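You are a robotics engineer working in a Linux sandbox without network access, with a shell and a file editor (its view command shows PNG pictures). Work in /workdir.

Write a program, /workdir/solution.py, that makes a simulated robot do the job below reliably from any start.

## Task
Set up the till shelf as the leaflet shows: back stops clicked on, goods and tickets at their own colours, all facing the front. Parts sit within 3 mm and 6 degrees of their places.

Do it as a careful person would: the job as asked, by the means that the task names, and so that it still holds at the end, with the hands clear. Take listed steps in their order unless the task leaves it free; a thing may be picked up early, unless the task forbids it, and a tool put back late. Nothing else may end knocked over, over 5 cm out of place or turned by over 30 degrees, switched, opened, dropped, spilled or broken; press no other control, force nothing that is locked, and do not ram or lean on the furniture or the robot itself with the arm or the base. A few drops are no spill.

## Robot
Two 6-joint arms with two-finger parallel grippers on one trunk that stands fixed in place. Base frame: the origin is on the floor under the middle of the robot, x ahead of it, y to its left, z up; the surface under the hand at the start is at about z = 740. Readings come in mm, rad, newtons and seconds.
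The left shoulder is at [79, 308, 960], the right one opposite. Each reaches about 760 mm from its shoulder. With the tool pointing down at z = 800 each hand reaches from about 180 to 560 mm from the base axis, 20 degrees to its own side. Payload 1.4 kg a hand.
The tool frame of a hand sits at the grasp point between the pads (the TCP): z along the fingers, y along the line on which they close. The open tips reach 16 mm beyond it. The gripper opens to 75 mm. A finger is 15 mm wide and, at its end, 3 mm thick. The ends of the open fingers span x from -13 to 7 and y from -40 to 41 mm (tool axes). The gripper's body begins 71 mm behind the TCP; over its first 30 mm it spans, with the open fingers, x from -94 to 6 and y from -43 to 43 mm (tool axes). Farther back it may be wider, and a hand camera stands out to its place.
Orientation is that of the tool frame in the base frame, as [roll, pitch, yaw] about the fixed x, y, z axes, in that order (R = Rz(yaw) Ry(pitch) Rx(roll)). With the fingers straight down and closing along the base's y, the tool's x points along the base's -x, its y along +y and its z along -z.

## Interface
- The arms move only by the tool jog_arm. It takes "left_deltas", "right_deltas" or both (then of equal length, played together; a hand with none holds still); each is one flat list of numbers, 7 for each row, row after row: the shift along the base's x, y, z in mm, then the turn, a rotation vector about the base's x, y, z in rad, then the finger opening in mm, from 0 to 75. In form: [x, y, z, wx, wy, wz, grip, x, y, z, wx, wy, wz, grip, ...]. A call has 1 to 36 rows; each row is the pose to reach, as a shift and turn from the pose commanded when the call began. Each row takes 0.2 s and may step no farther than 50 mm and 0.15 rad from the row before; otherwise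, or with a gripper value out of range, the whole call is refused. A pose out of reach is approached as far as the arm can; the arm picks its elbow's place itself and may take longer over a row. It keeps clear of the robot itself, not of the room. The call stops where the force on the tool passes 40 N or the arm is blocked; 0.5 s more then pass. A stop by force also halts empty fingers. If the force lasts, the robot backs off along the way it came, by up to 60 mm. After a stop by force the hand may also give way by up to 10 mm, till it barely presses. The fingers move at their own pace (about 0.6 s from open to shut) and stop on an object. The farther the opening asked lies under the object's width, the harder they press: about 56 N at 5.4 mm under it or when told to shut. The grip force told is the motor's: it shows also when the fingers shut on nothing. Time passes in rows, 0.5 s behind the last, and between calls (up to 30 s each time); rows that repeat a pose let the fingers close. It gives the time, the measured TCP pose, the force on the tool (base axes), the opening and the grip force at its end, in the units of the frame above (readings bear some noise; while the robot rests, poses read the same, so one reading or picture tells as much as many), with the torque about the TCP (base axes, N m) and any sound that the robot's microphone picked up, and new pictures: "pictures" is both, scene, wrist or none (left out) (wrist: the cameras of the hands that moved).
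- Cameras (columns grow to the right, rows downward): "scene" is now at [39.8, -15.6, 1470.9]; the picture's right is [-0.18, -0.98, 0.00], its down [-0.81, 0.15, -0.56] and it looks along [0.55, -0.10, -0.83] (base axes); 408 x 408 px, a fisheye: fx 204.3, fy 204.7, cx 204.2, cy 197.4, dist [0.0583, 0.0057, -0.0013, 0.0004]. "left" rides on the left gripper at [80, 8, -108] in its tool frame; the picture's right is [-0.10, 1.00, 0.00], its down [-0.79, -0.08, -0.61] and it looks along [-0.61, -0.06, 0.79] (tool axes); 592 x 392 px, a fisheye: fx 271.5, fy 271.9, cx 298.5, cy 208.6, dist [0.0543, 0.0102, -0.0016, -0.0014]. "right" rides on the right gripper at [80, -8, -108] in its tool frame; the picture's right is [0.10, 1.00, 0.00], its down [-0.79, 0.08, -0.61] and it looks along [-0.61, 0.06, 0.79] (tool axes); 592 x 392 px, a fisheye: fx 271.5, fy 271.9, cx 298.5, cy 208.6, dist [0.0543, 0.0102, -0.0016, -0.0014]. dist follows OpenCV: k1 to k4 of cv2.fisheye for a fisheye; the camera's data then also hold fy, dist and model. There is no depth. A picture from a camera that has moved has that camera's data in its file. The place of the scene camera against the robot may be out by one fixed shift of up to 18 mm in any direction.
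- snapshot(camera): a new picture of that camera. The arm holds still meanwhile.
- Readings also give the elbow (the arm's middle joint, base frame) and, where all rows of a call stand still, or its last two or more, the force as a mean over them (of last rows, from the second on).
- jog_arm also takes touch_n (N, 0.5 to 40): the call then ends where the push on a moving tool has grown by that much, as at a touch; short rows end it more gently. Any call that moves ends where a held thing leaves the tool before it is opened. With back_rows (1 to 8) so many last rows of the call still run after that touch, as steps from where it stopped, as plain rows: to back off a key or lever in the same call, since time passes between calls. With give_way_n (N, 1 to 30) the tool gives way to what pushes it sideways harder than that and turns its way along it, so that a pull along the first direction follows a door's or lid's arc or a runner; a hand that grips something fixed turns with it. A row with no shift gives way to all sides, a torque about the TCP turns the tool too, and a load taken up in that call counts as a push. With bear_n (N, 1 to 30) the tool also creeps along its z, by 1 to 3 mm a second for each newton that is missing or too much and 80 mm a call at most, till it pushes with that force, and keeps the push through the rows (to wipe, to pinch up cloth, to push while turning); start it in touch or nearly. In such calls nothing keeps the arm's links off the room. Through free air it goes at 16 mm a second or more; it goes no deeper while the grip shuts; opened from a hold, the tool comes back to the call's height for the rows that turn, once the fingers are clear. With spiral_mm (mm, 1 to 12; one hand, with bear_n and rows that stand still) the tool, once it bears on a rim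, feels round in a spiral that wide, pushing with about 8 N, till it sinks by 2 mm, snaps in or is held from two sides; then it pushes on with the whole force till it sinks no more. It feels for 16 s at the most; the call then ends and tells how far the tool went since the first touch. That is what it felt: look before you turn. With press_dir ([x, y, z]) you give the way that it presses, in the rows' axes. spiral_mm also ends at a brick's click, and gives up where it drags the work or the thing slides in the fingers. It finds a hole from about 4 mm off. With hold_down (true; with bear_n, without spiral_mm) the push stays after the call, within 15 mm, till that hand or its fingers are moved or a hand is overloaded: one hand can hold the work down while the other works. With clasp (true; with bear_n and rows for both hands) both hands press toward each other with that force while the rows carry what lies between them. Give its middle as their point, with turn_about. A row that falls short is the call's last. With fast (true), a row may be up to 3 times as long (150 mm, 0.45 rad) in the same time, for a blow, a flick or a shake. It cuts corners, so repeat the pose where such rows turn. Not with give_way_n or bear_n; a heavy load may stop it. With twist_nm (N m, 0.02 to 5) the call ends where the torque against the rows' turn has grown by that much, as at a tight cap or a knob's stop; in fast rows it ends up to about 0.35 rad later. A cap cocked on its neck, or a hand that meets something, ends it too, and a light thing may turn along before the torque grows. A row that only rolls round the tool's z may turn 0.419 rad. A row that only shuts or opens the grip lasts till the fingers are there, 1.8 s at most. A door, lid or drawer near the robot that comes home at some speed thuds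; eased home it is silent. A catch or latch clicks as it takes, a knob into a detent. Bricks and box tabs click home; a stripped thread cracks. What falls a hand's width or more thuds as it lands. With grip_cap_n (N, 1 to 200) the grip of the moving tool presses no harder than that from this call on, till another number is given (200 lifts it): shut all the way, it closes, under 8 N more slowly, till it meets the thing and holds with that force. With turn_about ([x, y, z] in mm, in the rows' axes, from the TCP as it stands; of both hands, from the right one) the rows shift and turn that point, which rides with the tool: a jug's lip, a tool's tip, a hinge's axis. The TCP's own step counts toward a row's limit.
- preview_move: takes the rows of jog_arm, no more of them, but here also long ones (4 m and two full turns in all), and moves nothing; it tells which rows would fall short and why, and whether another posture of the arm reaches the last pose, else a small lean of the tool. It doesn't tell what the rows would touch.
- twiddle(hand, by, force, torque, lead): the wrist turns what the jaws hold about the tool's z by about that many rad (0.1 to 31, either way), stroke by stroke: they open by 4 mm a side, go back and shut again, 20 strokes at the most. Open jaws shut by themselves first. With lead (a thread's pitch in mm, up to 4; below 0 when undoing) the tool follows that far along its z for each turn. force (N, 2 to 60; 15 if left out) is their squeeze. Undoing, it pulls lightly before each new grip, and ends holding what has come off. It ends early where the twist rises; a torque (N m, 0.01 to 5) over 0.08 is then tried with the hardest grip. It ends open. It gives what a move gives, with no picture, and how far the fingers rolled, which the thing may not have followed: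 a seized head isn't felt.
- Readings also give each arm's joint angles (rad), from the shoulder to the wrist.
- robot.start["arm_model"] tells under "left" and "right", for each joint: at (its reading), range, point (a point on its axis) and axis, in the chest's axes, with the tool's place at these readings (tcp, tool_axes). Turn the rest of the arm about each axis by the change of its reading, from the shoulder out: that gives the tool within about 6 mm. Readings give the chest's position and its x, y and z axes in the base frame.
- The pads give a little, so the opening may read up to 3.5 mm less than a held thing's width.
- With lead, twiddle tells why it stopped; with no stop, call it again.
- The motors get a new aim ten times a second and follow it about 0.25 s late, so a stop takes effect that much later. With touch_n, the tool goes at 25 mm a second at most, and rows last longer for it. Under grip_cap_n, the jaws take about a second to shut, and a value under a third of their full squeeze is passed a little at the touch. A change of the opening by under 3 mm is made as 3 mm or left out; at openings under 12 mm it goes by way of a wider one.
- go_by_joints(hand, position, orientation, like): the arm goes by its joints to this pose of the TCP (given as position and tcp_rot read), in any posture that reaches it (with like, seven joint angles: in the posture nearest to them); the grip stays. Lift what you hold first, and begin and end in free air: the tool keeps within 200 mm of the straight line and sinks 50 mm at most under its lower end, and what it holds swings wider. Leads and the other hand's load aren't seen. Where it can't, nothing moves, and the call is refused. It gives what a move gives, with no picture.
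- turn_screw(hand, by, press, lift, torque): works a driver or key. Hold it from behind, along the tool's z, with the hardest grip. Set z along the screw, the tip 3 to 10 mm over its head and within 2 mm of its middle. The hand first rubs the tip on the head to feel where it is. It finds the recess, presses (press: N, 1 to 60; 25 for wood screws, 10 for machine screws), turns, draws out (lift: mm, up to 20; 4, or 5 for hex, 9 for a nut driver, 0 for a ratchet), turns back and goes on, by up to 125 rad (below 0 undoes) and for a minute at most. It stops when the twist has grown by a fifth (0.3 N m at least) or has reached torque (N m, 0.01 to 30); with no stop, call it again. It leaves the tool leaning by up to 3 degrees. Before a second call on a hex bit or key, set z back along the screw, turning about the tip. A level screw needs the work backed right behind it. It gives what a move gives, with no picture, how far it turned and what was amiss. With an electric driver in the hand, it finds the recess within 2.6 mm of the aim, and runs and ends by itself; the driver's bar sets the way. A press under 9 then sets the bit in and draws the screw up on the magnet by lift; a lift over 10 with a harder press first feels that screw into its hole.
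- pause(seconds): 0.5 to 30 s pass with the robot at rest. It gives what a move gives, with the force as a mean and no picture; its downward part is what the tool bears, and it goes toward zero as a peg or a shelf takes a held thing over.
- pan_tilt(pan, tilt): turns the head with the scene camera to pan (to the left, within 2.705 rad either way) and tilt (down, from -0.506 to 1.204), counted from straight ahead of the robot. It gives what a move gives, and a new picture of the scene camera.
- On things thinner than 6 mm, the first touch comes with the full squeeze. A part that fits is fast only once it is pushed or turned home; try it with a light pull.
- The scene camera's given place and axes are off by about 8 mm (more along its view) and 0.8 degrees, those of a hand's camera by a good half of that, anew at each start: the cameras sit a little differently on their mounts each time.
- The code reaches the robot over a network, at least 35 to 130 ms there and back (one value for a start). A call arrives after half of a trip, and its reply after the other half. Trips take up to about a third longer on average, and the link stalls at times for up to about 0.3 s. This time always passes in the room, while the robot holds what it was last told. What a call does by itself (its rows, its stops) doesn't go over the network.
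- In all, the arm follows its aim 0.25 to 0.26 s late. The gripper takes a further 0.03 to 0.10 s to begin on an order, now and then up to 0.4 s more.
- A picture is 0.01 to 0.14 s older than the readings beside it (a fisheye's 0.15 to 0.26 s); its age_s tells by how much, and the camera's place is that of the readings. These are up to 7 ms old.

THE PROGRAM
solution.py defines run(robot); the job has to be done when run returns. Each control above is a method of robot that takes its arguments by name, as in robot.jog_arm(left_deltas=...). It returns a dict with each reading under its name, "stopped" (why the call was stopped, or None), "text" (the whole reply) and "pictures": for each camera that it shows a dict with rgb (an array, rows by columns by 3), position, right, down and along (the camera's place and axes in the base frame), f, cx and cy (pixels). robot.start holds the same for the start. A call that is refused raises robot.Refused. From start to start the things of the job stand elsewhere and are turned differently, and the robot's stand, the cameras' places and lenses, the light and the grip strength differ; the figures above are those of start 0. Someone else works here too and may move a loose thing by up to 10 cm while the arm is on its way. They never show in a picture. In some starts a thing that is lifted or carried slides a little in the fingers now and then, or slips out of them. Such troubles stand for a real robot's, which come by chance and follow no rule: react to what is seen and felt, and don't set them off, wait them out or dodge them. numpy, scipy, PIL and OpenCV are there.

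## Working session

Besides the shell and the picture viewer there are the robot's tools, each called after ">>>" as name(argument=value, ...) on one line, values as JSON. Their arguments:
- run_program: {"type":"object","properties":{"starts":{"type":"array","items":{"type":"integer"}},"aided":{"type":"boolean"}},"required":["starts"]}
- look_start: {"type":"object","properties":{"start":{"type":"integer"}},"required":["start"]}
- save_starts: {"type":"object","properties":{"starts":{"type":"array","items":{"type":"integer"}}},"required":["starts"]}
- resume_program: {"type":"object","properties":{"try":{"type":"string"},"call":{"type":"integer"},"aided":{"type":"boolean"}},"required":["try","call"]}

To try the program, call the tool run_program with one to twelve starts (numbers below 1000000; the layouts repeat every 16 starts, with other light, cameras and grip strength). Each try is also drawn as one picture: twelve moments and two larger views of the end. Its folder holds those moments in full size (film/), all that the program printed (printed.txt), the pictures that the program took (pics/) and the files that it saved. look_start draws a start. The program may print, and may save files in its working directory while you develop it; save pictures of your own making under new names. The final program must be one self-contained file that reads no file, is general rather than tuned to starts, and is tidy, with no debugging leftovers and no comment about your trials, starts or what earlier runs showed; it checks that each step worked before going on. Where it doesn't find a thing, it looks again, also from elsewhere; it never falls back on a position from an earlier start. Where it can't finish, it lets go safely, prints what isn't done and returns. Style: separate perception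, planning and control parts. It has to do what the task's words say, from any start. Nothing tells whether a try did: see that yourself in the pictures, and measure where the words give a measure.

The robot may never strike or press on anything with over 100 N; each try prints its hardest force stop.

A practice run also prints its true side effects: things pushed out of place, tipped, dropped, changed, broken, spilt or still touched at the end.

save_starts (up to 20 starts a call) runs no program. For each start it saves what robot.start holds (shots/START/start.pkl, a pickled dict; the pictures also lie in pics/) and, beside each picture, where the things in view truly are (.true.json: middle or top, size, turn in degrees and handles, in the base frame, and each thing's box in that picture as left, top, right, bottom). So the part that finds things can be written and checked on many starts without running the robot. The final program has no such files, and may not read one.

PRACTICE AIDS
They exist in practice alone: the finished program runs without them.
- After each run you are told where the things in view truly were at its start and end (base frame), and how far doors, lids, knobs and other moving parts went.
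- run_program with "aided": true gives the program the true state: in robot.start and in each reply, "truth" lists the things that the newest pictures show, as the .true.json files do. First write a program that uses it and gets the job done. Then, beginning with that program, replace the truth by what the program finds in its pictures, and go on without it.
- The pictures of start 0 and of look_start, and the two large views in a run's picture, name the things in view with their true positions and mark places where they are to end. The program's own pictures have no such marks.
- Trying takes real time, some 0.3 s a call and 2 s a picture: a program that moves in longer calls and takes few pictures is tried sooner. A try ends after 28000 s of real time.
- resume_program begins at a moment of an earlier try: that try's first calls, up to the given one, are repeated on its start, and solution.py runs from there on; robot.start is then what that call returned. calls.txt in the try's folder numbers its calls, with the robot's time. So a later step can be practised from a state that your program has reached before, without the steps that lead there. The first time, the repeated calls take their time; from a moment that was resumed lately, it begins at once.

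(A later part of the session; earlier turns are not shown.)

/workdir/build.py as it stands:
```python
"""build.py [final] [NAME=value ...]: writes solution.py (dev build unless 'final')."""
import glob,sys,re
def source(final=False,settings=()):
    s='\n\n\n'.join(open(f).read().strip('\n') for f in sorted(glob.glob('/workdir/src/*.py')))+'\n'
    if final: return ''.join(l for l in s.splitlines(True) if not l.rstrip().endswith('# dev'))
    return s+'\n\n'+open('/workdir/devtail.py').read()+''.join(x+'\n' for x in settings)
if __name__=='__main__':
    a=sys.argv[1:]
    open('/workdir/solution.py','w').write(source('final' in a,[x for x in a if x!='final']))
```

```bash
cd /workdir; cat exp15.py; for s in 0 1 3 5; do echo == $s; grep -E "PLAN|SETBACK|hunt|DROP" runs/030_start$s/log.txt | cut -c1-170 | awk '{k=$0; sub(/^ *[0-9]+ +[0-9.]+ /,"",k); if(k!=p) print; p=k}' | head -50; done
```

```text
LIMIT = 900; ONLY = ['rear']
def mouth(goal, dividers): return 0.0
_truth0 = _truth
def _truth(part): return _truth0(part) if part else ''
_DROPPED = set(); _lower = Job.lower
def _dropping(self, arm, goal):
    part = arm.load
    if part.kind not in _DROPPED:
        _DROPPED.add(part.kind)
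        rng = np.random.default_rng(int(abs(self.robot.start['left_position'][0]) * 10) + len(_DROPPED))
        spots = resting_spots(self.bench.things, part, 600)
        for _ in range(300):
            spot = spots[rng.integers(min(25, len(spots)))]; a = rng.uniform(0, 2 * np.pi)
            if part.kind is GOODS_KINDS[BLUE]: R = turn(rng.uniform(-2, 2) * UP) @ turn((0, -45 * DEG, 0))
            else: R = turn(np.array([np.cos(a), np.sin(a), 0]) * 48 * DEG) @ turn(rng.uniform(-1, 1) * UP)
            place = shifted(lying(part.model, R, spot), 12 * UP); tool = place @ inverse(arm.grip)
            flat = lying(part.model, turn(42 * DEG * unit(np.cross(UP, R[:, 2]))) @ R, spot + 35 * unit(R[:2, 2]))
            room = self.room(arm)
            if arm.model.reach(tool)[1] > 10 and room.clearance([tool], hand_balls(75))[0] > 15 and all(t.model.distance(apply(inverse(t.place) @ flat, part.kind.skin[:, :3])).min() > 12 for t in self.bench.things if t is not part): break
        self.go(arm, arm.model.reach(tool)[0]); arm.set_opening(75); arm.opening = 0
        _w('DROPPED', part.name, np.rint(spot), R[:, 2])
        raise Setback('dropped on purpose')
    return _lower(self, arm, goal)
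Job.lower = _dropping
== 0
   5    5.9 PLAN blue box [ 618.0 -237.0  740.0] yaw -30 -> rear blue box [509.0 -31.0] yaw -1 right tilt 40 yaw 0 cost 10.0
   7   16.9 PLAN blue box [ 623.0 -244.0  740.0] yaw -25 -> rear blue box [509.0 -31.0] yaw -1 right tilt 40 yaw 0 cost 10.4
   9   21.5 PLAN blue box [ 623.0 -244.0  740.0] yaw -24 -> rear blue box [509.0 -31.0] yaw -1 right tilt 40 yaw 0 cost 11.0
  16   37.0 SETBACK the right arm was stopped: stopped in row 20 (right hand): the held thing left the tool; the commanded pose is now the measured one
  22   48.0 hunt blue box [504.0 -93.3]
  28   65.2 hunt blue box [505.2 -98.0]
  34   83.2 hunt blue box [503.8 -96.2]
  36   87.9 hunt blue box (560, -330)
  38   96.1 hunt blue box (560, -80)
  40  102.3 hunt blue box (560, 150)
  45  121.0 PLAN blue box [ 424.0 -377.0  740.0] yaw -1 -> rear blue box [509.0 -31.0] yaw -1 right tilt 35 yaw 0 cost 14.8
  48  136.6 PLAN blue box [ 420.0 -377.0  740.0] yaw -8 -> rear blue box [509.0 -31.0] yaw -1 right tilt 35 yaw 0 cost 8.8
  79  180.9 SETBACK the blue box has turned in the fingers
  91  197.6 PLAN blue box [ 589.0 -478.0  740.0] yaw 25 -> rear blue box [509.0 -31.0] yaw -1 right tilt 45 yaw 0 cost 13.5
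  93  201.8 PLAN blue box [ 590.0 -478.0  740.0] yaw 25 -> rear blue box [509.0 -31.0] yaw -1 right tilt 45 yaw 0 cost 13.7
 126  246.2 SETBACK the blue box has turned in the fingers
 142  265.7 PLAN blue box [ 587.0 -482.0  740.0] yaw 25 -> rear blue box [509.0 -31.0] yaw -1 right tilt 45 yaw 0 cost 13.8
 144  270.6 PLAN blue box [ 587.0 -481.0  740.0] yaw 26 -> rear blue box [509.0 -31.0] yaw -1 right tilt 45 yaw 0 cost 13.8
 175  311.7 SETBACK the blue box has turned in the fingers
 187  327.8 PLAN green bottle [ 449.0 -229.0  740.0] yaw -19 -> rear green bottle [ 511.0 -108.0] yaw -1 right tilt 25 yaw 0 cost 4.9
 189  333.4 PLAN green bottle [ 451.0 -230.0  740.0] yaw -19 -> rear green bottle [ 511.0 -108.0] yaw -1 right tilt 25 yaw 0 cost 4.9
 196  346.8 DROPPED green bottle [ 350.0 -240.0] [ 0.2 -0.7  0.7]
 196  346.8 SETBACK dropped on purpose
 202  356.0 hunt green bottle [ 388.2 -234.0]
 204  360.2 PLAN green bottle [ 368.0 -211.0  759.0] top [0.6, -0.8, -0.0] -> desk [ 371.0 -259.0] top [-0.3, 0.9, -0.0] right tilt 120 yaw -15 cost 32.2
 206  367.9 PLAN green bottle [ 368.0 -211.0  760.0] top [0.6, -0.8, -0.0] -> desk [ 371.0 -259.0] top [-0.3, 0.9, -0.0] right tilt 120 yaw -15 cost 33.4
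 216  389.7 PLAN green bottle [ 368.0 -262.0  759.0] top [-0.4, 0.9, 0.0] -> desk [ 350.0 -240.0] yaw 0 right tilt 45 yaw -15 cost 15.3
 218  395.4 PLAN green bottle [ 369.0 -261.0  758.0] top [-0.4, 0.9, 0.0] -> desk [ 350.0 -240.0] yaw 0 right tilt 45 yaw -15 cost 20.6
 237  427.2 PLAN green bottle [ 526.0 -367.0  740.0] yaw -19 -> rear green bottle [ 511.0 -108.0] yaw -1 right tilt 25 yaw 0 cost 4.9
 239  432.4 PLAN green bottle [ 525.0 -367.0  740.0] yaw -16 -> rear green bottle [ 511.0 -108.0] yaw -1 right tilt 25 yaw 0 cost 4.9
 275  477.7 PLAN pink bottle [ 625.0 -361.0  740.0] yaw -13 -> rear pink bottle [531.0  38.0] yaw -1 right tilt 40 yaw 24 cost 7.7
 277  482.3 PLAN pink bottle [ 624.0 -359.0  740.0] yaw -13 -> rear pink bottle [531.0  38.0] yaw -1 right tilt 40 yaw 24 cost 7.8
 283  499.2 DROPPED pink bottle [350.0 400.0] [-0.0 -0.7  0.7]
 283  499.2 SETBACK dropped on purpose
 289  510.6 hunt pink bottle [322.5 399.0]
 291  514.0 PLAN pink bottle [316.0 447.0 767.0] top [0.1, -1.0, -0.0] -> desk [350.0 640.0] yaw -45 left tilt 50 yaw 165 cost 25.7
 293  522.8 PLAN pink bottle [316.0 448.0 762.0] top [0.1, -1.0, 0.0] -> desk [390.0 520.0] yaw -45 left tilt 45 yaw 165 cost 18.1
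 302  539.0 SETBACK deltas must be a list of 7 to 252 entries
 309  552.4 hunt pink bottle [321.0 401.4]
 311  555.8 PLAN pink bottle [317.0 450.0 763.0] top [0.1, -1.0, -0.0] -> desk [390.0 520.0] yaw 0 left tilt 45 yaw 120 cost 12.8
 313  564.3 PLAN pink bottle [316.0 451.0 762.0] top [0.1, -1.0, 0.0] -> desk [350.0 600.0] yaw 0 left tilt 45 yaw 120 cost 12.9
 322  580.3 SETBACK deltas must be a list of 7 to 252 entries
== 1
   5    6.1 PLAN blue box [ 723.0 -186.0  740.0] yaw 0 -> rear blue box [527.0 -84.0] yaw -1 right tilt 55 yaw 0 cost 29.0
   7   16.8 PLAN blue box [ 720.0 -183.0  740.0] yaw -0 -> rear blue box [527.0 -84.0] yaw -1 right tilt 55 yaw 0 cost 24.3
   9   21.1 PLAN blue box [ 722.0 -178.0  740.0] yaw 0 -> rear blue box [527.0 -84.0] yaw -1 right tilt 55 yaw 0 cost 25.5
  16   35.3 DROPPED blue box [390.0 360.0] [-0.1  0.7  0.7]
  16   35.3 SETBACK dropped on purpose
  19   38.7 SETBACK deltas must be a list of 7 to 252 entries
  19   38.7 PLAN blue box [ 444.0 -395.0  740.0] yaw 45 -> rear blue box [527.0 -84.0] yaw -1 right tilt 25 yaw 0 cost 6.8
  21   44.1 PLAN blue box [ 443.0 -394.0  740.0] yaw 32 -> rear blue box [527.0 -84.0] yaw -1 right tilt 25 yaw 0 cost 6.7
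  23   47.1 PLAN blue box [ 443.0 -394.0  740.0] yaw 31 -> rear blue box [527.0 -84.0] yaw -1 right tilt 25 yaw 0 cost 6.7
  44   76.5 PLAN green bottle [ 537.0 -404.0  740.0] yaw 10 -> rear green bottle [ 530.0 -160.0] yaw -1 right tilt 20 yaw 0 cost 4.3
  46   82.5 PLAN green bottle [ 539.0 -404.0  740.0] yaw 6 -> rear green bottle [ 530.0 -160.0] yaw -1 right tilt 20 yaw 0 cost 4.3
  52   95.0 DROPPED green bottle [ 510.0 -440.0] [-0.5 -0.6  0.7]
  52   95.0 SETBACK dropped on purpose
  58  106.0 hunt green bottle [ 494.5 -444.6]
  60  109.5 PLAN green bottle [ 534.0 -413.0  757.0] top [-0.7, -0.8, 0.0] -> desk [350.0 -40.0] yaw -45 right tilt 40 yaw 180 cost 32.6
  62  118.0 PLAN green bottle [ 533.0 -413.0  759.0] top [-0.6, -0.8, 0.0] -> desk [350.0 -40.0] yaw -45 right tilt 40 yaw 180 cost 32.1
  78  149.7 PLAN green bottle [ 407.0 -267.0  740.0] yaw -22 -> rear green bottle [ 530.0 -160.0] yaw -1 right tilt 20 yaw 0 cost 4.3
  80  156.0 PLAN green bottle [ 409.0 -267.0  740.0] yaw -24 -> rear green bottle [ 530.0 -160.0] yaw -1 right tilt 20 yaw 0 cost 4.3
 114  199.1 PLAN pink bottle [ 695.0 -361.0  740.0] yaw 3 -> rear pink bottle [549.0 -14.0] yaw -1 right tilt 45 yaw 0 cost 8.1
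 116  203.5 PLAN pink bottle [ 695.0 -360.0  740.0] yaw 4 -> rear pink bottle [549.0 -14.0] yaw -1 right tilt 45 yaw 0 cost 8.2
 122  215.1 DROPPED pink bottle [ 390.0 -480.0] [ 0.6 -0.4  0.7]
 122  215.1 SETBACK dropped on purpose
 128  224.1 hunt pink bottle [ 395.1 -477.2]
 130  227.3 PLAN pink bottle [ 370.0 -462.0  763.0] top [0.8, -0.6, 0.0] -> desk [ 371.0 -423.0] top [-0.3, -0.9, -0.0] right tilt 95 yaw 0 cost 8.5
 132  236.3 PLAN pink bottle [ 369.0 -461.0  766.0] top [0.8, -0.6, -0.0] -> desk [ 371.0 -423.0] top [-0.3, -0.9, -0.0] right tilt 95 yaw 0 cost 9.1
 141  258.0 PLAN pink bottle [ 368.0 -423.0  765.0] top [-0.3, -0.9, 0.0] -> desk [ 430.0 -440.0] yaw 0 right tilt 60 yaw 0 cost 8.9
 143  261.9 PLAN pink bottle [ 370.0 -423.0  766.0] top [-0.3, -0.9, -0.0] -> desk [ 430.0 -440.0] yaw 0 right tilt 55 yaw 15 cost 8.3
 160  293.2 PLAN pink bottle [ 565.0 -300.0  740.0] yaw 6 -> rear pink bottle [549.0 -14.0] yaw -1 right tilt 35 yaw 0 cost 4.1
 162  297.3 PLAN pink bottle [ 565.0 -300.0  740.0] yaw 3 -> rear pink bottle [549.0 -14.0] yaw -1 right tilt 35 yaw 0 cost 4.1
== 3
   5    5.2 PLAN blue box [ 638.0 -252.0  740.0] yaw 0 -> rear blue box [511.0 -54.0] yaw 0 right tilt 35 yaw 0 cost 10.7
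   7   15.9 PLAN blue box [ 637.0 -252.0  740.0] yaw 2 -> rear blue box [511.0 -54.0] yaw 0 right tilt 35 yaw 0 cost 10.9
   9   20.8 PLAN blue box [ 637.0 -251.0  740.0] yaw 2 -> rear blue box [511.0 -54.0] yaw 0 right tilt 35 yaw 0 cost 9.8
  15   36.8 DROPPED blue box [350.0 400.0] [-0.2 -0.7  0.7]
  15   36.8 SETBACK dropped on purpose
  21   48.6 hunt blue box [338.2 376.0]
  25   58.3 PLAN blue box [358.0 436.0 757.0] top [-0.3, -1.0, 0.0] -> desk [350.0 440.0] yaw -68 left tilt 50 yaw 180 cost 11.9
  27   67.5 PLAN blue box [357.0 435.0 758.0] top [-0.3, -1.0, 0.0] -> desk [350.0 440.0] yaw -68 left tilt 50 yaw 180 cost 11.8
  44  102.3 PLAN blue box [351.0 442.0 740.0] yaw -68 -> desk [430.0 440.0] yaw 0 left tilt 20 yaw 0 cost 59.3
  46  109.0 PLAN blue box [353.0 442.0 740.0] yaw -68 -> desk [430.0 440.0] yaw 0 left tilt 20 yaw 0 cost 59.3
  63  137.1 PLAN blue box [ 431.0 -343.0  740.0] yaw -13 -> rear blue box [511.0 -54.0] yaw 0 right tilt 30 yaw 0 cost 13.7
  66  149.2 PLAN blue box [ 430.0 -343.0  740.0] yaw -12 -> rear blue box [511.0 -54.0] yaw 0 right tilt 30 yaw 0 cost 7.7
  92  185.2 PLAN green bottle [ 559.0 -360.0  740.0] yaw -18 -> rear green bottle [ 514.0 -131.0] yaw 0 right tilt 20 yaw 0 cost 4.3
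  94  191.1 PLAN green bottle [ 558.0 -359.0  740.0] yaw -22 -> rear green bottle [ 514.0 -131.0] yaw 0 right tilt 20 yaw 0 cost 4.3
 100  203.0 DROPPED green bottle [ 510.0 -400.0] [-0.1 -0.7  0.7]
 100  203.0 SETBACK dropped on purpose
 106  212.4 hunt green bottle [ 521.8 -408.1]
 108  216.1 PLAN green bottle [ 565.0 -379.0  758.0] top [-0.6, -0.8, 0.0] -> desk [ 550.0 -400.0] yaw 0 right tilt 75 yaw 0 cost 10.1
 110  224.2 PLAN green bottle [ 565.0 -379.0  757.0] top [-0.6, -0.8, 0.0] -> desk [ 550.0 -400.0] yaw 0 right tilt 75 yaw 0 cost 10.0
 126  250.9 PLAN green bottle [ 549.0 -399.0  740.0] yaw 1 -> rear green bottle [ 514.0 -131.0] yaw 0 right tilt 20 yaw 0 cost 4.3
 128  257.1 PLAN green bottle [ 549.0 -400.0  740.0] yaw 1 -> rear green bottle [ 514.0 -131.0] yaw 0 right tilt 20 yaw 0 cost 4.3
 158  296.1 PLAN pink bottle [ 691.0 -374.0  740.0] yaw -6 -> rear pink bottle [532.0  16.0] yaw 0 right tilt 45 yaw 0 cost 7.7
 160  300.8 PLAN pink bottle [ 690.0 -373.0  740.0] yaw -7 -> rear pink bottle [532.0  16.0] yaw 0 right tilt 45 yaw 0 cost 7.6
 166  312.5 DROPPED pink bottle [ 350.0 -400.0] [ 0.4 -0.6  0.7]
 166  312.5 SETBACK dropped on purpose
 172  322.2 hunt pink bottle [ 364.7 -413.3]
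 174  325.7 PLAN pink bottle [ 341.0 -382.0  763.0] top [0.5, -0.8, 0.0] -> desk [ 390.0 -440.0] yaw 0 right tilt 70 yaw -75 cost 8.8
 176  332.5 PLAN pink bottle [ 340.0 -381.0  766.0] top [0.6, -0.8, -0.0] -> desk [ 390.0 -440.0] yaw 0 right tilt 75 yaw -75 cost 9.4
 192  360.8 PLAN pink bottle [ 537.0 -277.0  740.0] yaw -0 -> rear pink bottle [532.0  16.0] yaw 0 right tilt 40 yaw 12 cost 6.4
 194  365.9 PLAN pink bottle [ 535.0 -277.0  740.0] yaw -2 -> rear pink bottle [532.0  16.0] yaw 0 right tilt 40 yaw 12 cost 6.4
== 5
  11   13.4 PLAN blue box [476.0  44.0 740.0] yaw 15 -> rear blue box [465.0 333.0] yaw 0 left tilt 20 yaw 0 cost 6.0
  13   21.4 PLAN blue box [477.0  47.0 740.0] yaw 21 -> rear blue box [465.0 333.0] yaw 0 left tilt 25 yaw 0 cost 6.5
  15   26.2 PLAN blue box [476.0  48.0 740.0] yaw 21 -> rear blue box [465.0 333.0] yaw 0 left tilt 25 yaw 0 cost 6.7
  21   38.2 DROPPED blue box [510.0 -80.0] [-0.7 -0.1  0.7]
  21   38.2 SETBACK dropped on purpose
  27   49.0 hunt blue box [481.7 -83.7]
  31   58.2 PLAN blue box [543.0 -79.0 761.0] top [-1.0, -0.1, 0.0] -> desk [ 350.0 -120.0] yaw -45 right tilt 30 yaw 180 cost 29.9
  33   65.8 PLAN blue box [540.0 -77.0 758.0] top [-1.0, -0.1, 0.0] -> desk [350.0   0.0] yaw -45 right tilt 35 yaw 180 cost 19.3
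  35   73.6 SETBACK the blue box has been moved
  36   81.5 PLAN blue box [ 365.0 -108.0  758.0] top [1.0, 0.1, -0.0] -> desk [410.0 -95.0] top [-0.3, 0.9, 0.0] right tilt 90 yaw 180 cost 10.9
  38   88.4 PLAN blue box [ 366.0 -111.0  759.0] top [1.0, 0.1, 0.0] -> desk [390.0   0.0] yaw -90 right tilt 85 yaw 180 cost 27.4
  43  103.5 SETBACK the fingers missed the blue box
  44  105.5 PLAN blue box [ 366.0 -111.0  759.0] top [1.0, 0.1, 0.0] -> desk [390.0   0.0] yaw -90 right tilt 85 yaw 180 cost 29.9
  46  107.9 PLAN blue box [ 367.0 -111.0  758.0] top [1.0, 0.1, 0.0] -> desk [390.0   0.0] yaw -90 right tilt 85 yaw 180 cost 27.3
  53  124.4 SETBACK the fingers missed the blue box
  54  126.4 PLAN green bottle [299.0 221.0 740.0] yaw 26 -> rear green bottle [469.0 256.0] yaw 0 left tilt 20 yaw 0 cost 10.3
  57  136.5 PLAN green bottle [300.0 220.0 740.0] yaw 26 -> rear green bottle [469.0 256.0] yaw 0 left tilt 20 yaw 0 cost 4.3
  63  150.9 DROPPED green bottle [ 470.0 -240.0] [-0.7  0.3  0.7]
  63  150.9 SETBACK dropped on purpose
  69  162.0 hunt green bottle [ 456.0 -249.3]
  71  165.9 PLAN green bottle [ 506.0 -270.0  759.0] top [-0.9, 0.4, 0.0] -> desk [ 350.0 -440.0] yaw 45 right tilt 50 yaw -165 cost 43.5
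  73  172.1 PLAN green bottle [ 505.0 -269.0  758.0] top [-0.9, 0.4, 0.0] -> desk [ 350.0 -440.0] yaw 45 right tilt 50 yaw -165 cost 53.2
  93  203.3 PLAN green bottle [397.0 142.0 740.0] yaw -11 -> rear green bottle [469.0 256.0] yaw 0 left tilt 20 yaw 0 cost 10.3
  96  220.0 PLAN green bottle [396.0 142.0 740.0] yaw -13 -> rear green bottle [469.0 256.0] yaw 0 left tilt 20 yaw 0 cost 4.3
 100  226.6 SETBACK the left arm was stopped: stopped in row 5 (left hand): the held thing left the tool; the commanded pose is now the measured one
 106  236.0 hunt green bottle [420.5 144.9]
 108  240.5 PLAN green bottle [ 350.0 -443.0  740.0] yaw 44 -> desk [390.0  40.0] yaw 0 right tilt 20 yaw 0 cost 55.6
 111  265.5 PLAN green bottle [ 351.0 -443.0  740.0] yaw 42 -> desk [430.0  40.0] yaw 0 right tilt 20 yaw 0 cost 54.5
 115  272.9 SETBACK there is no clear route
 128  304.9 PLAN pink bottle [485.0 170.0 740.0] yaw -8 -> rear pink bottle [486.0 403.0] yaw 0 left tilt 20 yaw 0 cost 7.4
 131  314.8 PLAN pink bottle [485.0 169.0 740.0] yaw -8 -> rear pink bottle [486.0 403.0] yaw 0 left tilt 20 yaw 0 cost 1.4
 137  326.4 DROPPED pink bottle [510.0 120.0] [-0.7 -0.3  0.7]
 137  326.4 SETBACK dropped on purpose
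 143  336.0 hunt pink bottle [505.1 134.0]
 145  340.6 PLAN pink bottle [546.0 147.0 762.0] top [-1.0, -0.3, 0.0] -> desk [390.0  80.0] yaw 45 left tilt 40 yaw -165 cost 14.2
 147  347.6 PLAN pink bottle [552.0 148.0 765.0] top [-1.0, -0.3, 0.0] -> desk [390.0 120.0] yaw 45 left tilt 40 yaw -165 cost 14.4
 164  374.2 PLAN pink bottle [389.0 125.0 740.0] yaw 46 -> rear pink bottle [486.0 403.0] yaw 0 left tilt 20 yaw 0 cost 1.4
 166  378.7 PLAN pink bottle [390.0 127.0 740.0] yaw 40 -> rear pink bottle [486.0 403.0] yaw 0 left tilt 20 yaw 0 cost 1.4
 197  415.0 PLAN blue box [ 366.0 -108.0  759.0] top [1.0, 0.1, 0.0] -> desk [410.0 -95.0] top [-0.3, 0.9, 0.0] right tilt 90 yaw 180 cost 10.9
 200  425.8 PLAN blue box [ 367.0 -112.0  758.0] top [1.0, 0.1, 0.0] -> desk [350.0   0.0] yaw -90 right tilt 85 yaw 180 cost 25.4
 205  439.4 SETBACK the fingers missed the blue box
 206  441.4 PLAN blue box [ 366.0 -112.0  758.0] top [1.0, 0.1, 0.0] -> desk [410.0 -95.0] top [-0.3, 0.9, 0.0] right tilt 90 yaw 180 cost 10.9
 208  445.5 PLAN blue box [ 367.0 -112.0  758.0] top [1.0, 0.1, 0.0] -> desk [350.0   0.0] yaw -90 right tilt 85 yaw 180 cost 25.7
 214  460.3 SETBACK the fingers missed the blue box
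 215  462.2 PLAN blue box [ 366.0 -112.0  758.0] top [1.0, 0.1, 0.0] -> desk [410.0 -95.0] top [-0.3, 0.9, 0.0] right tilt 90 yaw 180 cost 10.9
 217  466.4 PLAN blue box [ 366.0 -112.0  759.0] top [1.0, 0.1, 0.0] -> desk [350.0   0.0] yaw -90 right tilt 85 yaw 180 cost 25.6
 222  480.1 SETBACK the fingers missed the blue box
 223  482.1 PLAN blue box [ 366.0 -112.0  759.0] top [1.0, 0.1, 0.0] -> desk [410.0 -95.0] top [-0.3, 0.9, 0.0] right tilt 90 yaw 180 cost 10.9
 225  486.2 PLAN blue box [ 366.0 -112.0  759.0] top [1.0, 0.1, 0.0] -> desk [350.0   0.0] yaw -90 right tilt 85 yaw 180 cost 25.6
 231  501.1 SETBACK the fingers missed the blue box
```

```bash
cd /workdir; cat tmp/ed.py; cat tmp/t21.py; cat dev.py; cat ov.py; sed -n 1,400p runs/030_start5/log.txt | awk '$1>=27 && $1<=47' | grep -vE "pulse|miss" | cut -c1-220
```

```text
def sub(f,a,b,n=1):
    f='/workdir/'+(f if '/' in f or f.endswith('.py') else 'src/'+f+'.py')
    s=open(f).read(); assert s.count(a)>=1,(f,a); assert n==0 or s.count(a)==1,('many',f,a); open(f,'w').write(s.replace(a,b))
def between(f,a,b,new):
    """replaces from the start of a up to (not including) b"""
    f='/workdir/'+(f if '/' in f or f.endswith('.py') else 'src/'+f+'.py')
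    s=open(f).read(); i=s.index(a); j=s.index(b,i+1) if b else len(s); open(f,'w').write(s[:i]+new+s[j:])
"""t21.py run kind call...: locate in logged looks"""
import sys; sys.path.insert(0,'/workdir')
from dev import *
import dev, builtins
def _log(what,p,spot,v): print("  locate",p.name,np.rint(spot),"->",p.middle(),"top",p.place[:3,2].round(2).tolist(),"back",p.place[:3,0].round(2).tolist(),"support %.2f/%d col %.2f"%(v.support.get(p,-1),v.count.get(p,0),v.colour_fit(p)))
dev.log=_log
run=sys.argv[1]; kind=KINDS[sys.argv[2]]; L=looks(run); ims=[]
for n in map(int,sys.argv[3:]):
    v=view_of(run,L[n]); v.doubt_left=L[n][9]
    sh=[t for t in v.things if t.name=='shelf']
    f=[t for t in v.things if t.name==kind.name and t not in v.riders and getattr(t,'loose',lambda:0)() is not None]
    for t in f:
        if v.colour_fit(t)<0.75 and abs(t.place[2,3]-740)<1: v.things.remove(t)
    p=Part(kind,pose(),SPREAD_GUESSED); t0=time.time(); print('call',n)
    ok=Bench.locate(None,v,p); print(ok,'%.1fs'%(time.time()-t0))
    v.things.append(p); ims.append(draw(v,2,things=[p]) if ok else cv2.resize(v.picture.rgb,None,fx=2,fy=2)[::-1,::-1].copy())
util.save([cv2.resize(i,None,fx=.6,fy=.6,interpolation=cv2.INTER_AREA) for i in ims],'tmp/a.png',2)
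import os; os.environ.setdefault('OMP_NUM_THREADS','1'); os.environ.setdefault('OPENBLAS_NUM_THREADS','1')
import sys,pickle,json,time,glob; sys.path.insert(0,'/workdir')
import build,util
exec(compile(build.source(),'SRC','exec'))
np.set_printoptions(precision=1,suppress=True,linewidth=170,floatmode="fixed")
def draw(view,sc=2,box=None,flip=True,things=None):
    pic=view.picture; im=cv2.resize(pic.rgb,None,fx=sc,fy=sc,interpolation=cv2.INTER_CUBIC)
    for t in things or view.traced():
        o=view.outline(t,1.5 if sc>2 else 2.5); px,_=o.seen(pic,inverse(view.camera)@t.place)
        for q,cr in zip(px,o.before==o.behind):
            cv2.circle(im,tuple(np.rint(((q+.5)*sc-.5)*16).astype(int)),8,(0,255,255) if cr else (255,0,0) if view.lacks(t) else (255,255,0),-1,cv2.LINE_AA,4)
    if box: im=im[box[1]*sc:box[3]*sc,box[0]*sc:box[2]*sc]
    return im[::-1,::-1].copy() if flip else im
KINDS={k.name:k for k in [DIVIDER_KIND,STOP_KIND,*GOODS_KINDS.values(),*TICKET_KINDS.values()]}
def looks(run):
    L=[e for e in pickle.load(open(run+'/log.pkl','rb')) if e[0]=='look']
    F=sorted((f for f in glob.glob(run+'/pics/*.png') if 'scene' not in f and '/000_' not in f),key=lambda f:int(f.split('/')[-1].split('_')[0]))
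    return {e[1]:e+(f,) for e,f in zip(L,F)}
def view_of(run,e):
    _,n,side,q,op,mount,cam0,doubt,cam,left,grip,things,w,f=e
    pic=Picture(util.load(f)); T=[];R=[]
    for name,place,spread,rider in things:
        t=Part(KINDS[name],place,spread) if name in KINDS else Thing(name,{'shelf':SHELF,'racks':RACKS,'hand':hand_mask(round(op))}[name],place,spread)
        (R if rider else T).append(t)
    return View(pic,cam,doubt,T,R)
"""ov.py run scale n n n [x0 y0 x1 y1 as box=..] -> tmp/a.png"""
from dev import *
run=sys.argv[1]; sc=float(sys.argv[2]); L=looks(run); ims=[]; box=None; cols=None; raw=False
for a in sys.argv[3:]:
    if a.startswith('box='): box=list(map(int,a[4:].split(','))); continue
    if a.startswith('cols='): cols=int(a[5:]); continue
    if a=='raw': raw=not raw; continue
    v=view_of(run,L[int(a)]); k=max(2,int(np.ceil(sc)))
    im=draw(v,k) if not raw else cv2.resize(v.picture.rgb,None,fx=k,fy=k,interpolation=cv2.INTER_CUBIC)[::-1,::-1].copy()
    if box: im=im[box[1]*k:box[3]*k,box[0]*k:box[2]*k]
    im=cv2.resize(im,None,fx=sc/k,fy=sc/k,interpolation=cv2.INTER_AREA); cv2.putText(im,a,(4,16),0,.6,(255,255,0),2); ims.append(im)
util.save(ims,'tmp/a.png',cols or min(len(ims),max(1,1800//ims[0].shape[1])))
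  27   49.0 hunt blue box [481.7 -83.7]
  27   49.0 route right [[343, 119, 911]]
  28   54.2 follow r 20 rows, short [ -5  15 -10   9 -15   0] [ 1  1 -1 -1  1 -1] mm [ 3.6 -3.5 -4.8] open 75.0
  29   54.2 LOOK r tool [-1.1 21.5 -4.0] [-2.7 -0.4  3.2]  s:0.79/176 gb:0.79/105 gb:0.74/109 pb:0.96/74 pb:0.93/101 bb:0.97/63 
  29   54.2 route right [[375, -138, 965]]
  30   58.2 follow r 11 rows, short [-3 -4  3 -6  1  2] [-1 -1  1 -1  1 -1] mm [ 0.9 -0.4  0.6] open 75.0
  31   58.2 LOOK r tool [-4.7 -1.2  4.2] [ 0.2 -0.6 -0.1]  gb:0.90/77 gb:0.77/70 pb:0.83/39 pb:0.98/56 
  31   58.2   locate blue box [484.0 -85.0 761.0] -> [483.7 -84.6 761.2] top [-0.99, -0.11, 0.01] back [0.01, -0.0, 1.0] support 0.93/72 col 0.88
  31   58.2   locate blue box [464.0 -95.0 778.0] -> [463.7 -94.8 778.5] top [-0.81, -0.31, 0.49] back [0.5, 0.07, 0.86] support 0.42/63 col 0.91
  31   58.2   locate blue box [484.0 -85.0 761.0] -> [484.2 -84.9 761.3] top [-0.99, -0.11, 0.01] back [0.01, 0.0, 1.0] support 0.93/72 col 0.88
  31   58.2   locate blue box [496.0 -84.0 762.0] -> [495.9 -83.6 761.9] top [0.94, 0.21, -0.27] back [0.29, -0.06, 0.96] support 0.55/80 col 0.86
  31   58.2   locate blue box [471.0 309.0 757.0] -> [470.5 309.1 757.2] top [-1.0, 0.02, -0.02] back [-0.02, 0.0, 1.0] support 0.59/37 col 0.56
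  31   58.2   locate blue box [485.0 312.0 756.0] -> [485.3 311.7 756.0] top [1.0, -0.01, 0.0] back [-0.0, 0.0, 1.0] support 0.44/32 col 0.56
  31   58.2 PLAN blue box [543.0 -79.0 761.0] top [-1.0, -0.1, 0.0] -> desk [ 350.0 -120.0] yaw -45 right tilt 30 yaw 180 cost 29.9
  31   58.2 route right [[390, -95, 832]]
  32   65.8 follow r 12 rows, short [  1   5   5 -18  -3   0] [ 1  1  1 -1 -1  1] mm [0.5 0.2 0.1] open 71.9
  33   65.8   locate blue box [482.0 -83.0 759.0] -> [481.7 -83.1 758.6] top [-1.0, -0.09, 0.0] back [0.0, 0.0, 1.0] support 0.78/87 col 0.89
  33   65.8   locate blue box [507.0 -83.0 755.0] -> [507.4 -82.8 754.5] top [0.99, 0.05, -0.09] back [0.09, 0.02, 1.0] support 0.76/86 col 0.94
  33   65.8   locate blue box [478.0 -77.0 758.0] -> [478.3 -77.2 758.1] top [-0.94, -0.34, 0.07] back [0.09, -0.05, 1.0] support 0.68/103 col 0.93
  33   65.8   locate blue box [507.0 -75.0 754.0] -> [507.4 -74.8 754.2] top [0.98, 0.19, -0.09] back [0.09, -0.01, 1.0] support 0.80/85 col 0.94
  33   65.8   locate blue box [438.0 -96.0 772.0] -> [438.1 -96.0 771.9] top [-0.97, -0.2, 0.13] back [0.13, 0.0, 0.99] support 0.42/106 col 0.69
  33   65.8   locate blue box [434.0 -83.0 771.0] -> [433.5 -83.5 771.3] top [-0.98, -0.05, 0.19] back [0.19, 0.02, 0.98] support 0.51/109 col 0.65
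  33   65.8   locate blue box [451.0 -89.0 766.0] -> [450.6 -89.4 766.4] top [-0.95, -0.27, 0.14] back [0.15, -0.02, 0.99] support 0.43/98 col 0.79
  33   65.8   locate blue box [506.0 -86.0 755.0] -> [506.3 -85.9 755.1] top [1.0, -0.01, -0.09] back [0.09, 0.03, 1.0] support 0.71/104 col 0.95
  33   65.8   locate blue box [508.0 -81.0 759.0] -> [508.2 -80.6 758.6] top [1.0, 0.09, -0.01] back [-0.01, -0.0, -1.0] support 0.53/133 col 0.89
  33   65.8   locate blue box [504.0 -68.0 755.0] -> [504.0 -68.2 755.2] top [0.94, 0.34, -0.08] back [0.1, -0.06, 0.99] support 0.62/95 col 0.94
  33   65.8   locate blue box [508.0 -76.0 754.0] -> [507.5 -75.6 753.9] top [-0.87, -0.49, 0.06] back [-0.1, 0.06, -0.99] support 0.49/68 col 0.90
  33   65.8 LOOK r tool [-0.6 -1.1 -3.3] [-0.4 -0.1  0.2]  s:0.31/24 gb:0.64/122 pb:0.75/101 pb:0.67/79 bb:0.95/89 bb*:0.77/88 col 0.89 T err [-2.8  0.2  0.6] tilt 90/90
  33   65.8 PLAN blue box [540.0 -77.0 758.0] top [-1.0, -0.1, 0.0] -> desk [350.0   0.0] yaw -45 right tilt 35 yaw 180 cost 19.3
  34   73.6 follow r 8 rows, short [-1 13 13 13  4  7] [-1  1 -1 -1  1 -1] mm [ -8.0  -5.1 -10.5] open 71.9
  35   73.6   locate blue box [ 398.0 -106.0  758.0] -> [ 397.8 -105.6  757.6] top [-1.0, -0.07, 0.0] back [0.0, -0.0, 1.0] support 0.52/226 col 0.91
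  35   73.6   locate blue box [ 424.0 -103.0  757.0] -> [ 424.2 -103.5  757.3] top [1.0, 0.08, -0.02] back [0.02, 0.0, 1.0] support 0.63/219 col 0.92
  35   73.6   locate blue box [ 424.0 -103.0  758.0] -> [ 424.0 -103.1  757.8] top [1.0, 0.09, -0.01] back [-0.01, 0.0, -1.0] support 0.45/311 col 0.93
  35   73.6   locate blue box [ 424.0 -104.0  756.0] -> [ 424.1 -103.8  756.1] top [1.0, 0.07, -0.04] back [0.04, 0.01, 1.0] support 0.62/221 col 0.94
  35   73.6   locate blue box [ 424.0 -103.0  757.0] -> [ 424.0 -103.4  757.4] top [1.0, 0.08, -0.02] back [-0.02, -0.0, -1.0] support 0.42/311 col 0.93
  35   73.6   locate blue box [ 432.0 -125.0  754.0] -> [ 431.9 -125.1  753.8] top [-1.0, -0.07, 0.01] back [-0.01, 0.0, -1.0] support 0.41/185 col 0.94
  35   73.6 SOUGHT blue box [-174.7  -30.4   -0.0] [  3.2   1.2 178.8] support 0.11 -> 0.61
  35   73.6 LOOK r tool [ 0.4  0.4 -0.3] [ 0.2 -0.1  0.1]  s:0.61/24 gb:0.71/54 pb:0.69/113 pb:0.71/63 bb:0.94/90 bb*:0.64/220 col 0.92 T err [25.4  4.3 -0.7] tilt 91/90
  35   73.6 SETBACK the blue box has been moved
  36   81.5 follow r 5 rows, short [ 3 -2  5  5 -3 -1] [ 1 -1  1  1 -1  1] mm [-2.5 -1.1 -1.6] open 71.9
  36   81.5 PLAN blue box [ 365.0 -108.0  758.0] top [1.0, 0.1, -0.0] -> desk [410.0 -95.0] top [-0.3, 0.9, 0.0] right tilt 90 yaw 180 cost 10.9
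  36   81.5 route right [[475, -99, 844]]
  37   88.4 follow r 12 rows, short [0 3 4 6 1 2] [-1  1 -1  1  1 -1] mm [-2.7 -0.7 -1.7] open 71.9
  38   88.4   locate blue box [ 410.0 -108.0  760.0] -> [ 410.2 -107.6  760.0] top [1.0, 0.1, 0.01] back [0.01, -0.01, -1.0] support 0.41/156 col 0.69
  38   88.4 LOOK r tool [ 0.8 -0.9  2.0] [ 0.0 -0.2 -0.4]  s:1.00/45 gb:0.67/51 pb:0.86/95 bb:1.00/79 bb*:0.45/115 col 0.29 T err [26.3  1.6  2.0] tilt 89/90
  38   88.4 PLAN blue box [ 366.0 -111.0  759.0] top [1.0, 0.1, 0.0] -> desk [390.0   0.0] yaw -90 right tilt 85 yaw 180 cost 27.4
  39   93.6 follow r 8 rows, short [-3  8 -7  1 -1  2] [-1  1  1 -1  1 -1] mm [ 1.0 -1.1 -2.0] open 71.9
  40   93.6   locate blue box [ 395.0 -108.0  799.0] -> [ 395.3 -108.3  798.7] top [0.0, 0.0, 1.0] back [0.1, -1.0, 0.0] support 0.53/139 col 0.44
  40   93.6   locate blue box [ 412.0 -107.0  760.0] -> [ 411.7 -107.5  759.6] top [0.99, 0.08, 0.07] back [0.08, -0.05, -1.0] support 0.46/217 col 0.71
  40   93.6 LOOK r tool [ 0.7 -1.3 -0.3] [-0.0 -0.0 -0.2]  s:1.00/35 gb:0.38/21 pb:0.85/57 bb:1.00/55 bb*:0.54/157 col 0.38 T err [26.1  1.6  1.7] tilt 89/90
  42  102.0 grip 0.0 -> 0.0 N 0.2 None
  43  103.5 grip 72.0 -> 71.9 N 0.0 None
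  44  105.5 follow r 5 rows, short [-2 -2  4  3  1  0] [ 0 -1 -1  1  0  0] mm [-1.1 -1.1  0.3] open 71.9
  44  105.5 PLAN blue box [ 366.0 -111.0  759.0] top [1.0, 0.1, 0.0] -> desk [390.0   0.0] yaw -90 right tilt 85 yaw 180 cost 29.9
  44  105.5 route right [[476, -101, 847]]
  45  107.9 follow r 1 rows, short [ 1 12 -5  8 -1  0] [ 0  1 -1  1 -1 -1] mm [-2.1 -0.4 -3.8] open 71.9
  46  107.9 LOOK r tool [0.3 0.1 0.1] [ 0.1 -0.1 -0.1]  s:0.92/54 gb:0.65/56 pb:0.87/88 bb:0.97/77 bb*:0.41/116 col 0.23 T err [26.6  1.6  2.0] tilt 88/90
  46  107.9 PLAN blue box [ 367.0 -111.0  758.0] top [1.0, 0.1, 0.0] -> desk [390.0   0.0] yaw -90 right tilt 85 yaw 180 cost 27.3
  47  112.3 follow r 6 rows, short [ 2  2  5 -4  0  1] [ 1  1  1 -1 -1  1] mm [-1.1  0.5 -1.9] open 71.9
```

```bash
cd /workdir; python ov.py runs/030_start5 1.0 cols=3 31 35 38; cat src/c_vision.py | grep -v '^$' | sed -n 1,110p | cut -c1-150
```

```text
# ======================================================================================
# Perception: pictures, outlines and pose fitting
# ======================================================================================
# Each colour is a line in the plane (log R/G, log B/G), from dull to rich, and a range of
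# log brightness against the desk's. Slate takes on the tint of its surroundings and overlaps the
# others. So does pale, which stands for white in any light and goes by the lack of hue alone.
HUES = {
    WHITE: ((-0.04, 0.0), (0.03, 0.02), (-0.45, 3.0)),
    DARK: ((-0.05, 0.06), (0.03, -0.02), (-4.0, -0.6)),
    PINK: ((0.33, 0.16), (0.85, 0.40), (-1.2, 3.0)),
    BLUE: ((-0.33, 0.27), (-1.10, 0.70), (-1.3, 3.0)),
    GREEN: ((-0.40, -0.27), (-0.95, -0.70), (-1.3, 3.0)),
    ORANGE: ((0.50, -0.38), (1.15, -0.75), (-1.3, 3.0)),
    WOOD: ((0.17, -0.27), (0.29, -0.45), (-1.2, 3.0)),
    SLATE: ((0.05, -0.04), (-0.28, 0.28), (-4.0, -0.1)),
}
DESK_HUE = np.array([0.21, -0.33])
class Picture:
    """A fisheye picture with, for each pixel, the chance that it shows each colour."""
    def __init__(self, data):
        self.rgb = np.asarray(data['rgb'], np.uint8)
        self.focal = np.array([data['f'], data.get('fy', data['f'])], float)
        self.centre = np.array([data['cx'], data['cy']], float)
        self.bend = np.asarray(data.get('dist', np.zeros(4)), float)
        u, _, v = np.linalg.svd(np.c_[data['right'], data['down'], data['along']])
        self.reported = pose(data['position'], u @ v)
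        self.size = np.array(self.rgb.shape[1::-1])
        self.smooth = cv2.GaussianBlur(self.rgb.astype(np.float32), (0, 0), 0.7)
        self._classify()
    def _classify(self):
        logs = np.log(self.smooth + 6)
        light = logs.mean(2)
        hue = np.dstack([logs[..., 0] - logs[..., 1], logs[..., 2] - logs[..., 1]])
        desk = (np.abs(hue - DESK_HUE).max(2) < 0.13) & (light > 4.1)
        self.level = 4.8
        if desk.sum() > 1500:
            hue -= np.clip(0.7 * (np.median(hue[desk], 0) - DESK_HUE), -0.07, 0.07).astype(np.float32)
            self.level = float(np.percentile(light[desk], 65))
        light -= self.level
        costs = []
        for colour in range(len(HUES)):
            dull, rich, (darkest, lightest) = (np.array(v, np.float32) for v in HUES[colour])
            line, red, blue = rich - dull, hue[..., 0] - dull[0], hue[..., 1] - dull[1]
            along = np.clip((red * line[0] + blue * line[1]) / (line @ line), 0, 1)
            costs.append(((red - along * line[0]) ** 2 + (blue - along * line[1]) ** 2) / 0.09 ** 2
                         + (np.maximum(darkest - light, 0) + np.maximum(light - lightest, 0)) ** 2 / 0.12 ** 2)
        costs = np.array(costs)
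        weights = np.exp(-0.5 * np.clip(costs - costs[:SLATE].min(0), 0, 40))
        pale = 1 / (1 + np.sum(hue ** 2, 2) ** 2 / 0.3 ** 4)
        self.chance = np.concatenate([weights[:SLATE] / weights[:SLATE].sum(0), [weights[SLATE], pale]])
    def _spread(self, angle):
        square = angle * angle
        return 1 + square * (self.bend[0] + square * (self.bend[1] + square * (self.bend[2] + square * self.bend[3])))
    def project(self, points):
        """Pixels of points that are given in the camera's frame."""
        side = np.hypot(points[..., 0], points[..., 1]) + 1e-9
        angle = np.minimum(np.arctan2(side, points[..., 2]), 1.7)
        return points[..., :2] * (angle * self._spread(angle) / side)[..., None] * self.focal + self.centre
    def rays(self, pixels):
        flat = (np.asarray(pixels, float) - self.centre) / self.focal
        side = np.linalg.norm(flat, axis=-1) + 1e-12
        angle = side
        for _ in range(7):
            angle = side / self._spread(angle)
        return np.concatenate([flat * (np.sin(angle) / side)[..., None], np.cos(angle)[..., None]], -1)
    def shows(self, pixels, margin=3):
        return (np.all((pixels > margin) & (pixels < self.size - 1 - margin), -1)
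                & (np.linalg.norm((pixels - self.centre) / self.focal, axis=-1) < 1.10))
    def chance_at(self, pixels, colours):
        columns, rows = np.moveaxis(np.clip(np.rint(pixels).astype(int), 0, self.size - 1), -1, 0)
        return self.chance[colours, rows, columns]
def cast(things, camera, rays):
    """For rays in the camera's frame: the depth, and the thing, solid and colour that each meets."""
    depth, colour = np.full(len(rays), np.inf), np.full(len(rays), UNKNOWN)
    owner, solid = np.full(len(rays), -1), np.full(len(rays), -1)
    for i, (model, place) in enumerate(things):
        view = inverse(place) @ camera
        new_depth, new_solid = model.cast(view[:3, 3], rays @ view[:3, :3].T)
        nearer = new_depth < depth
        depth[nearer], owner[nearer], solid[nearer] = new_depth[nearer], i, new_solid[nearer]
        colour[nearer] = model.colours[new_solid[nearer]]
    return depth, owner, solid, colour
class Outline:
    """Points on the visible edges of one of the things, with the colours to both their sides."""
    def __init__(self, picture, camera, things, index, spacing=3.5):
        model, place = things[index]
        view = inverse(camera) @ place
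        facing = (model.normals @ inverse(view)[:3, 3] + model.offsets > 0)[model.edges[:, 2:4]]
        edges = model.edges[(facing.sum(1) == 1) | (facing.all(1) & model.sharp)]
        ends = model.points[edges[:, :2]]
        ends_seen = picture.project(apply(view, ends))
        lengths = np.minimum(np.linalg.norm(ends_seen[:, 0] - ends_seen[:, 1], axis=1), 400)
        counts = np.diff(np.rint(np.r_[0, np.cumsum(lengths)] / spacing)).astype(int)
        which = np.repeat(np.arange(len(edges)), counts)
        share = (np.arange(len(which)) - np.repeat(np.cumsum(counts) - counts, counts) + 0.5) / counts[which]
        self.edge, self.share, self.crowd = edges[which], share, counts[which]
        self.tangent = unit(ends[which, 1] - ends[which, 0])
        self.points = ends[which, 0] + share[:, None] * (ends[which, 1] - ends[which, 0])
        self.keep(picture.shows(picture.project(apply(view, self.points)), 4))
        pixels, normals = self.seen(picture, view)
        probes = pixels + normals * np.array([-1.8, -0.4, 0.4, 1.8])[:, None, None]
        depth, owner, solid, colour = (v.reshape(4, -1) for v in
                                       cast(things, camera, picture.rays(probes.reshape(-1, 2))))
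        own = (owner[1:3] == index) & (solid[1:3] == self.edge[:, 4])
        unhidden = np.all(own | (depth[1:3] > np.linalg.norm(apply(view, self.points), axis=1) - 4), 0)
        self.before, self.behind = colour[1], colour[2]
        flush = (self.before == self.behind) & ~own.all(0)
        alike = np.isin(colour[1:3], (WHITE, SLATE, PALE)).all(0) & (colour[1:3] == PALE).any(0)
        self.behind = np.where(alike, self.before, self.behind)
        self.clean = (colour[0] == colour[1]) & (colour[2] == colour[3])
```

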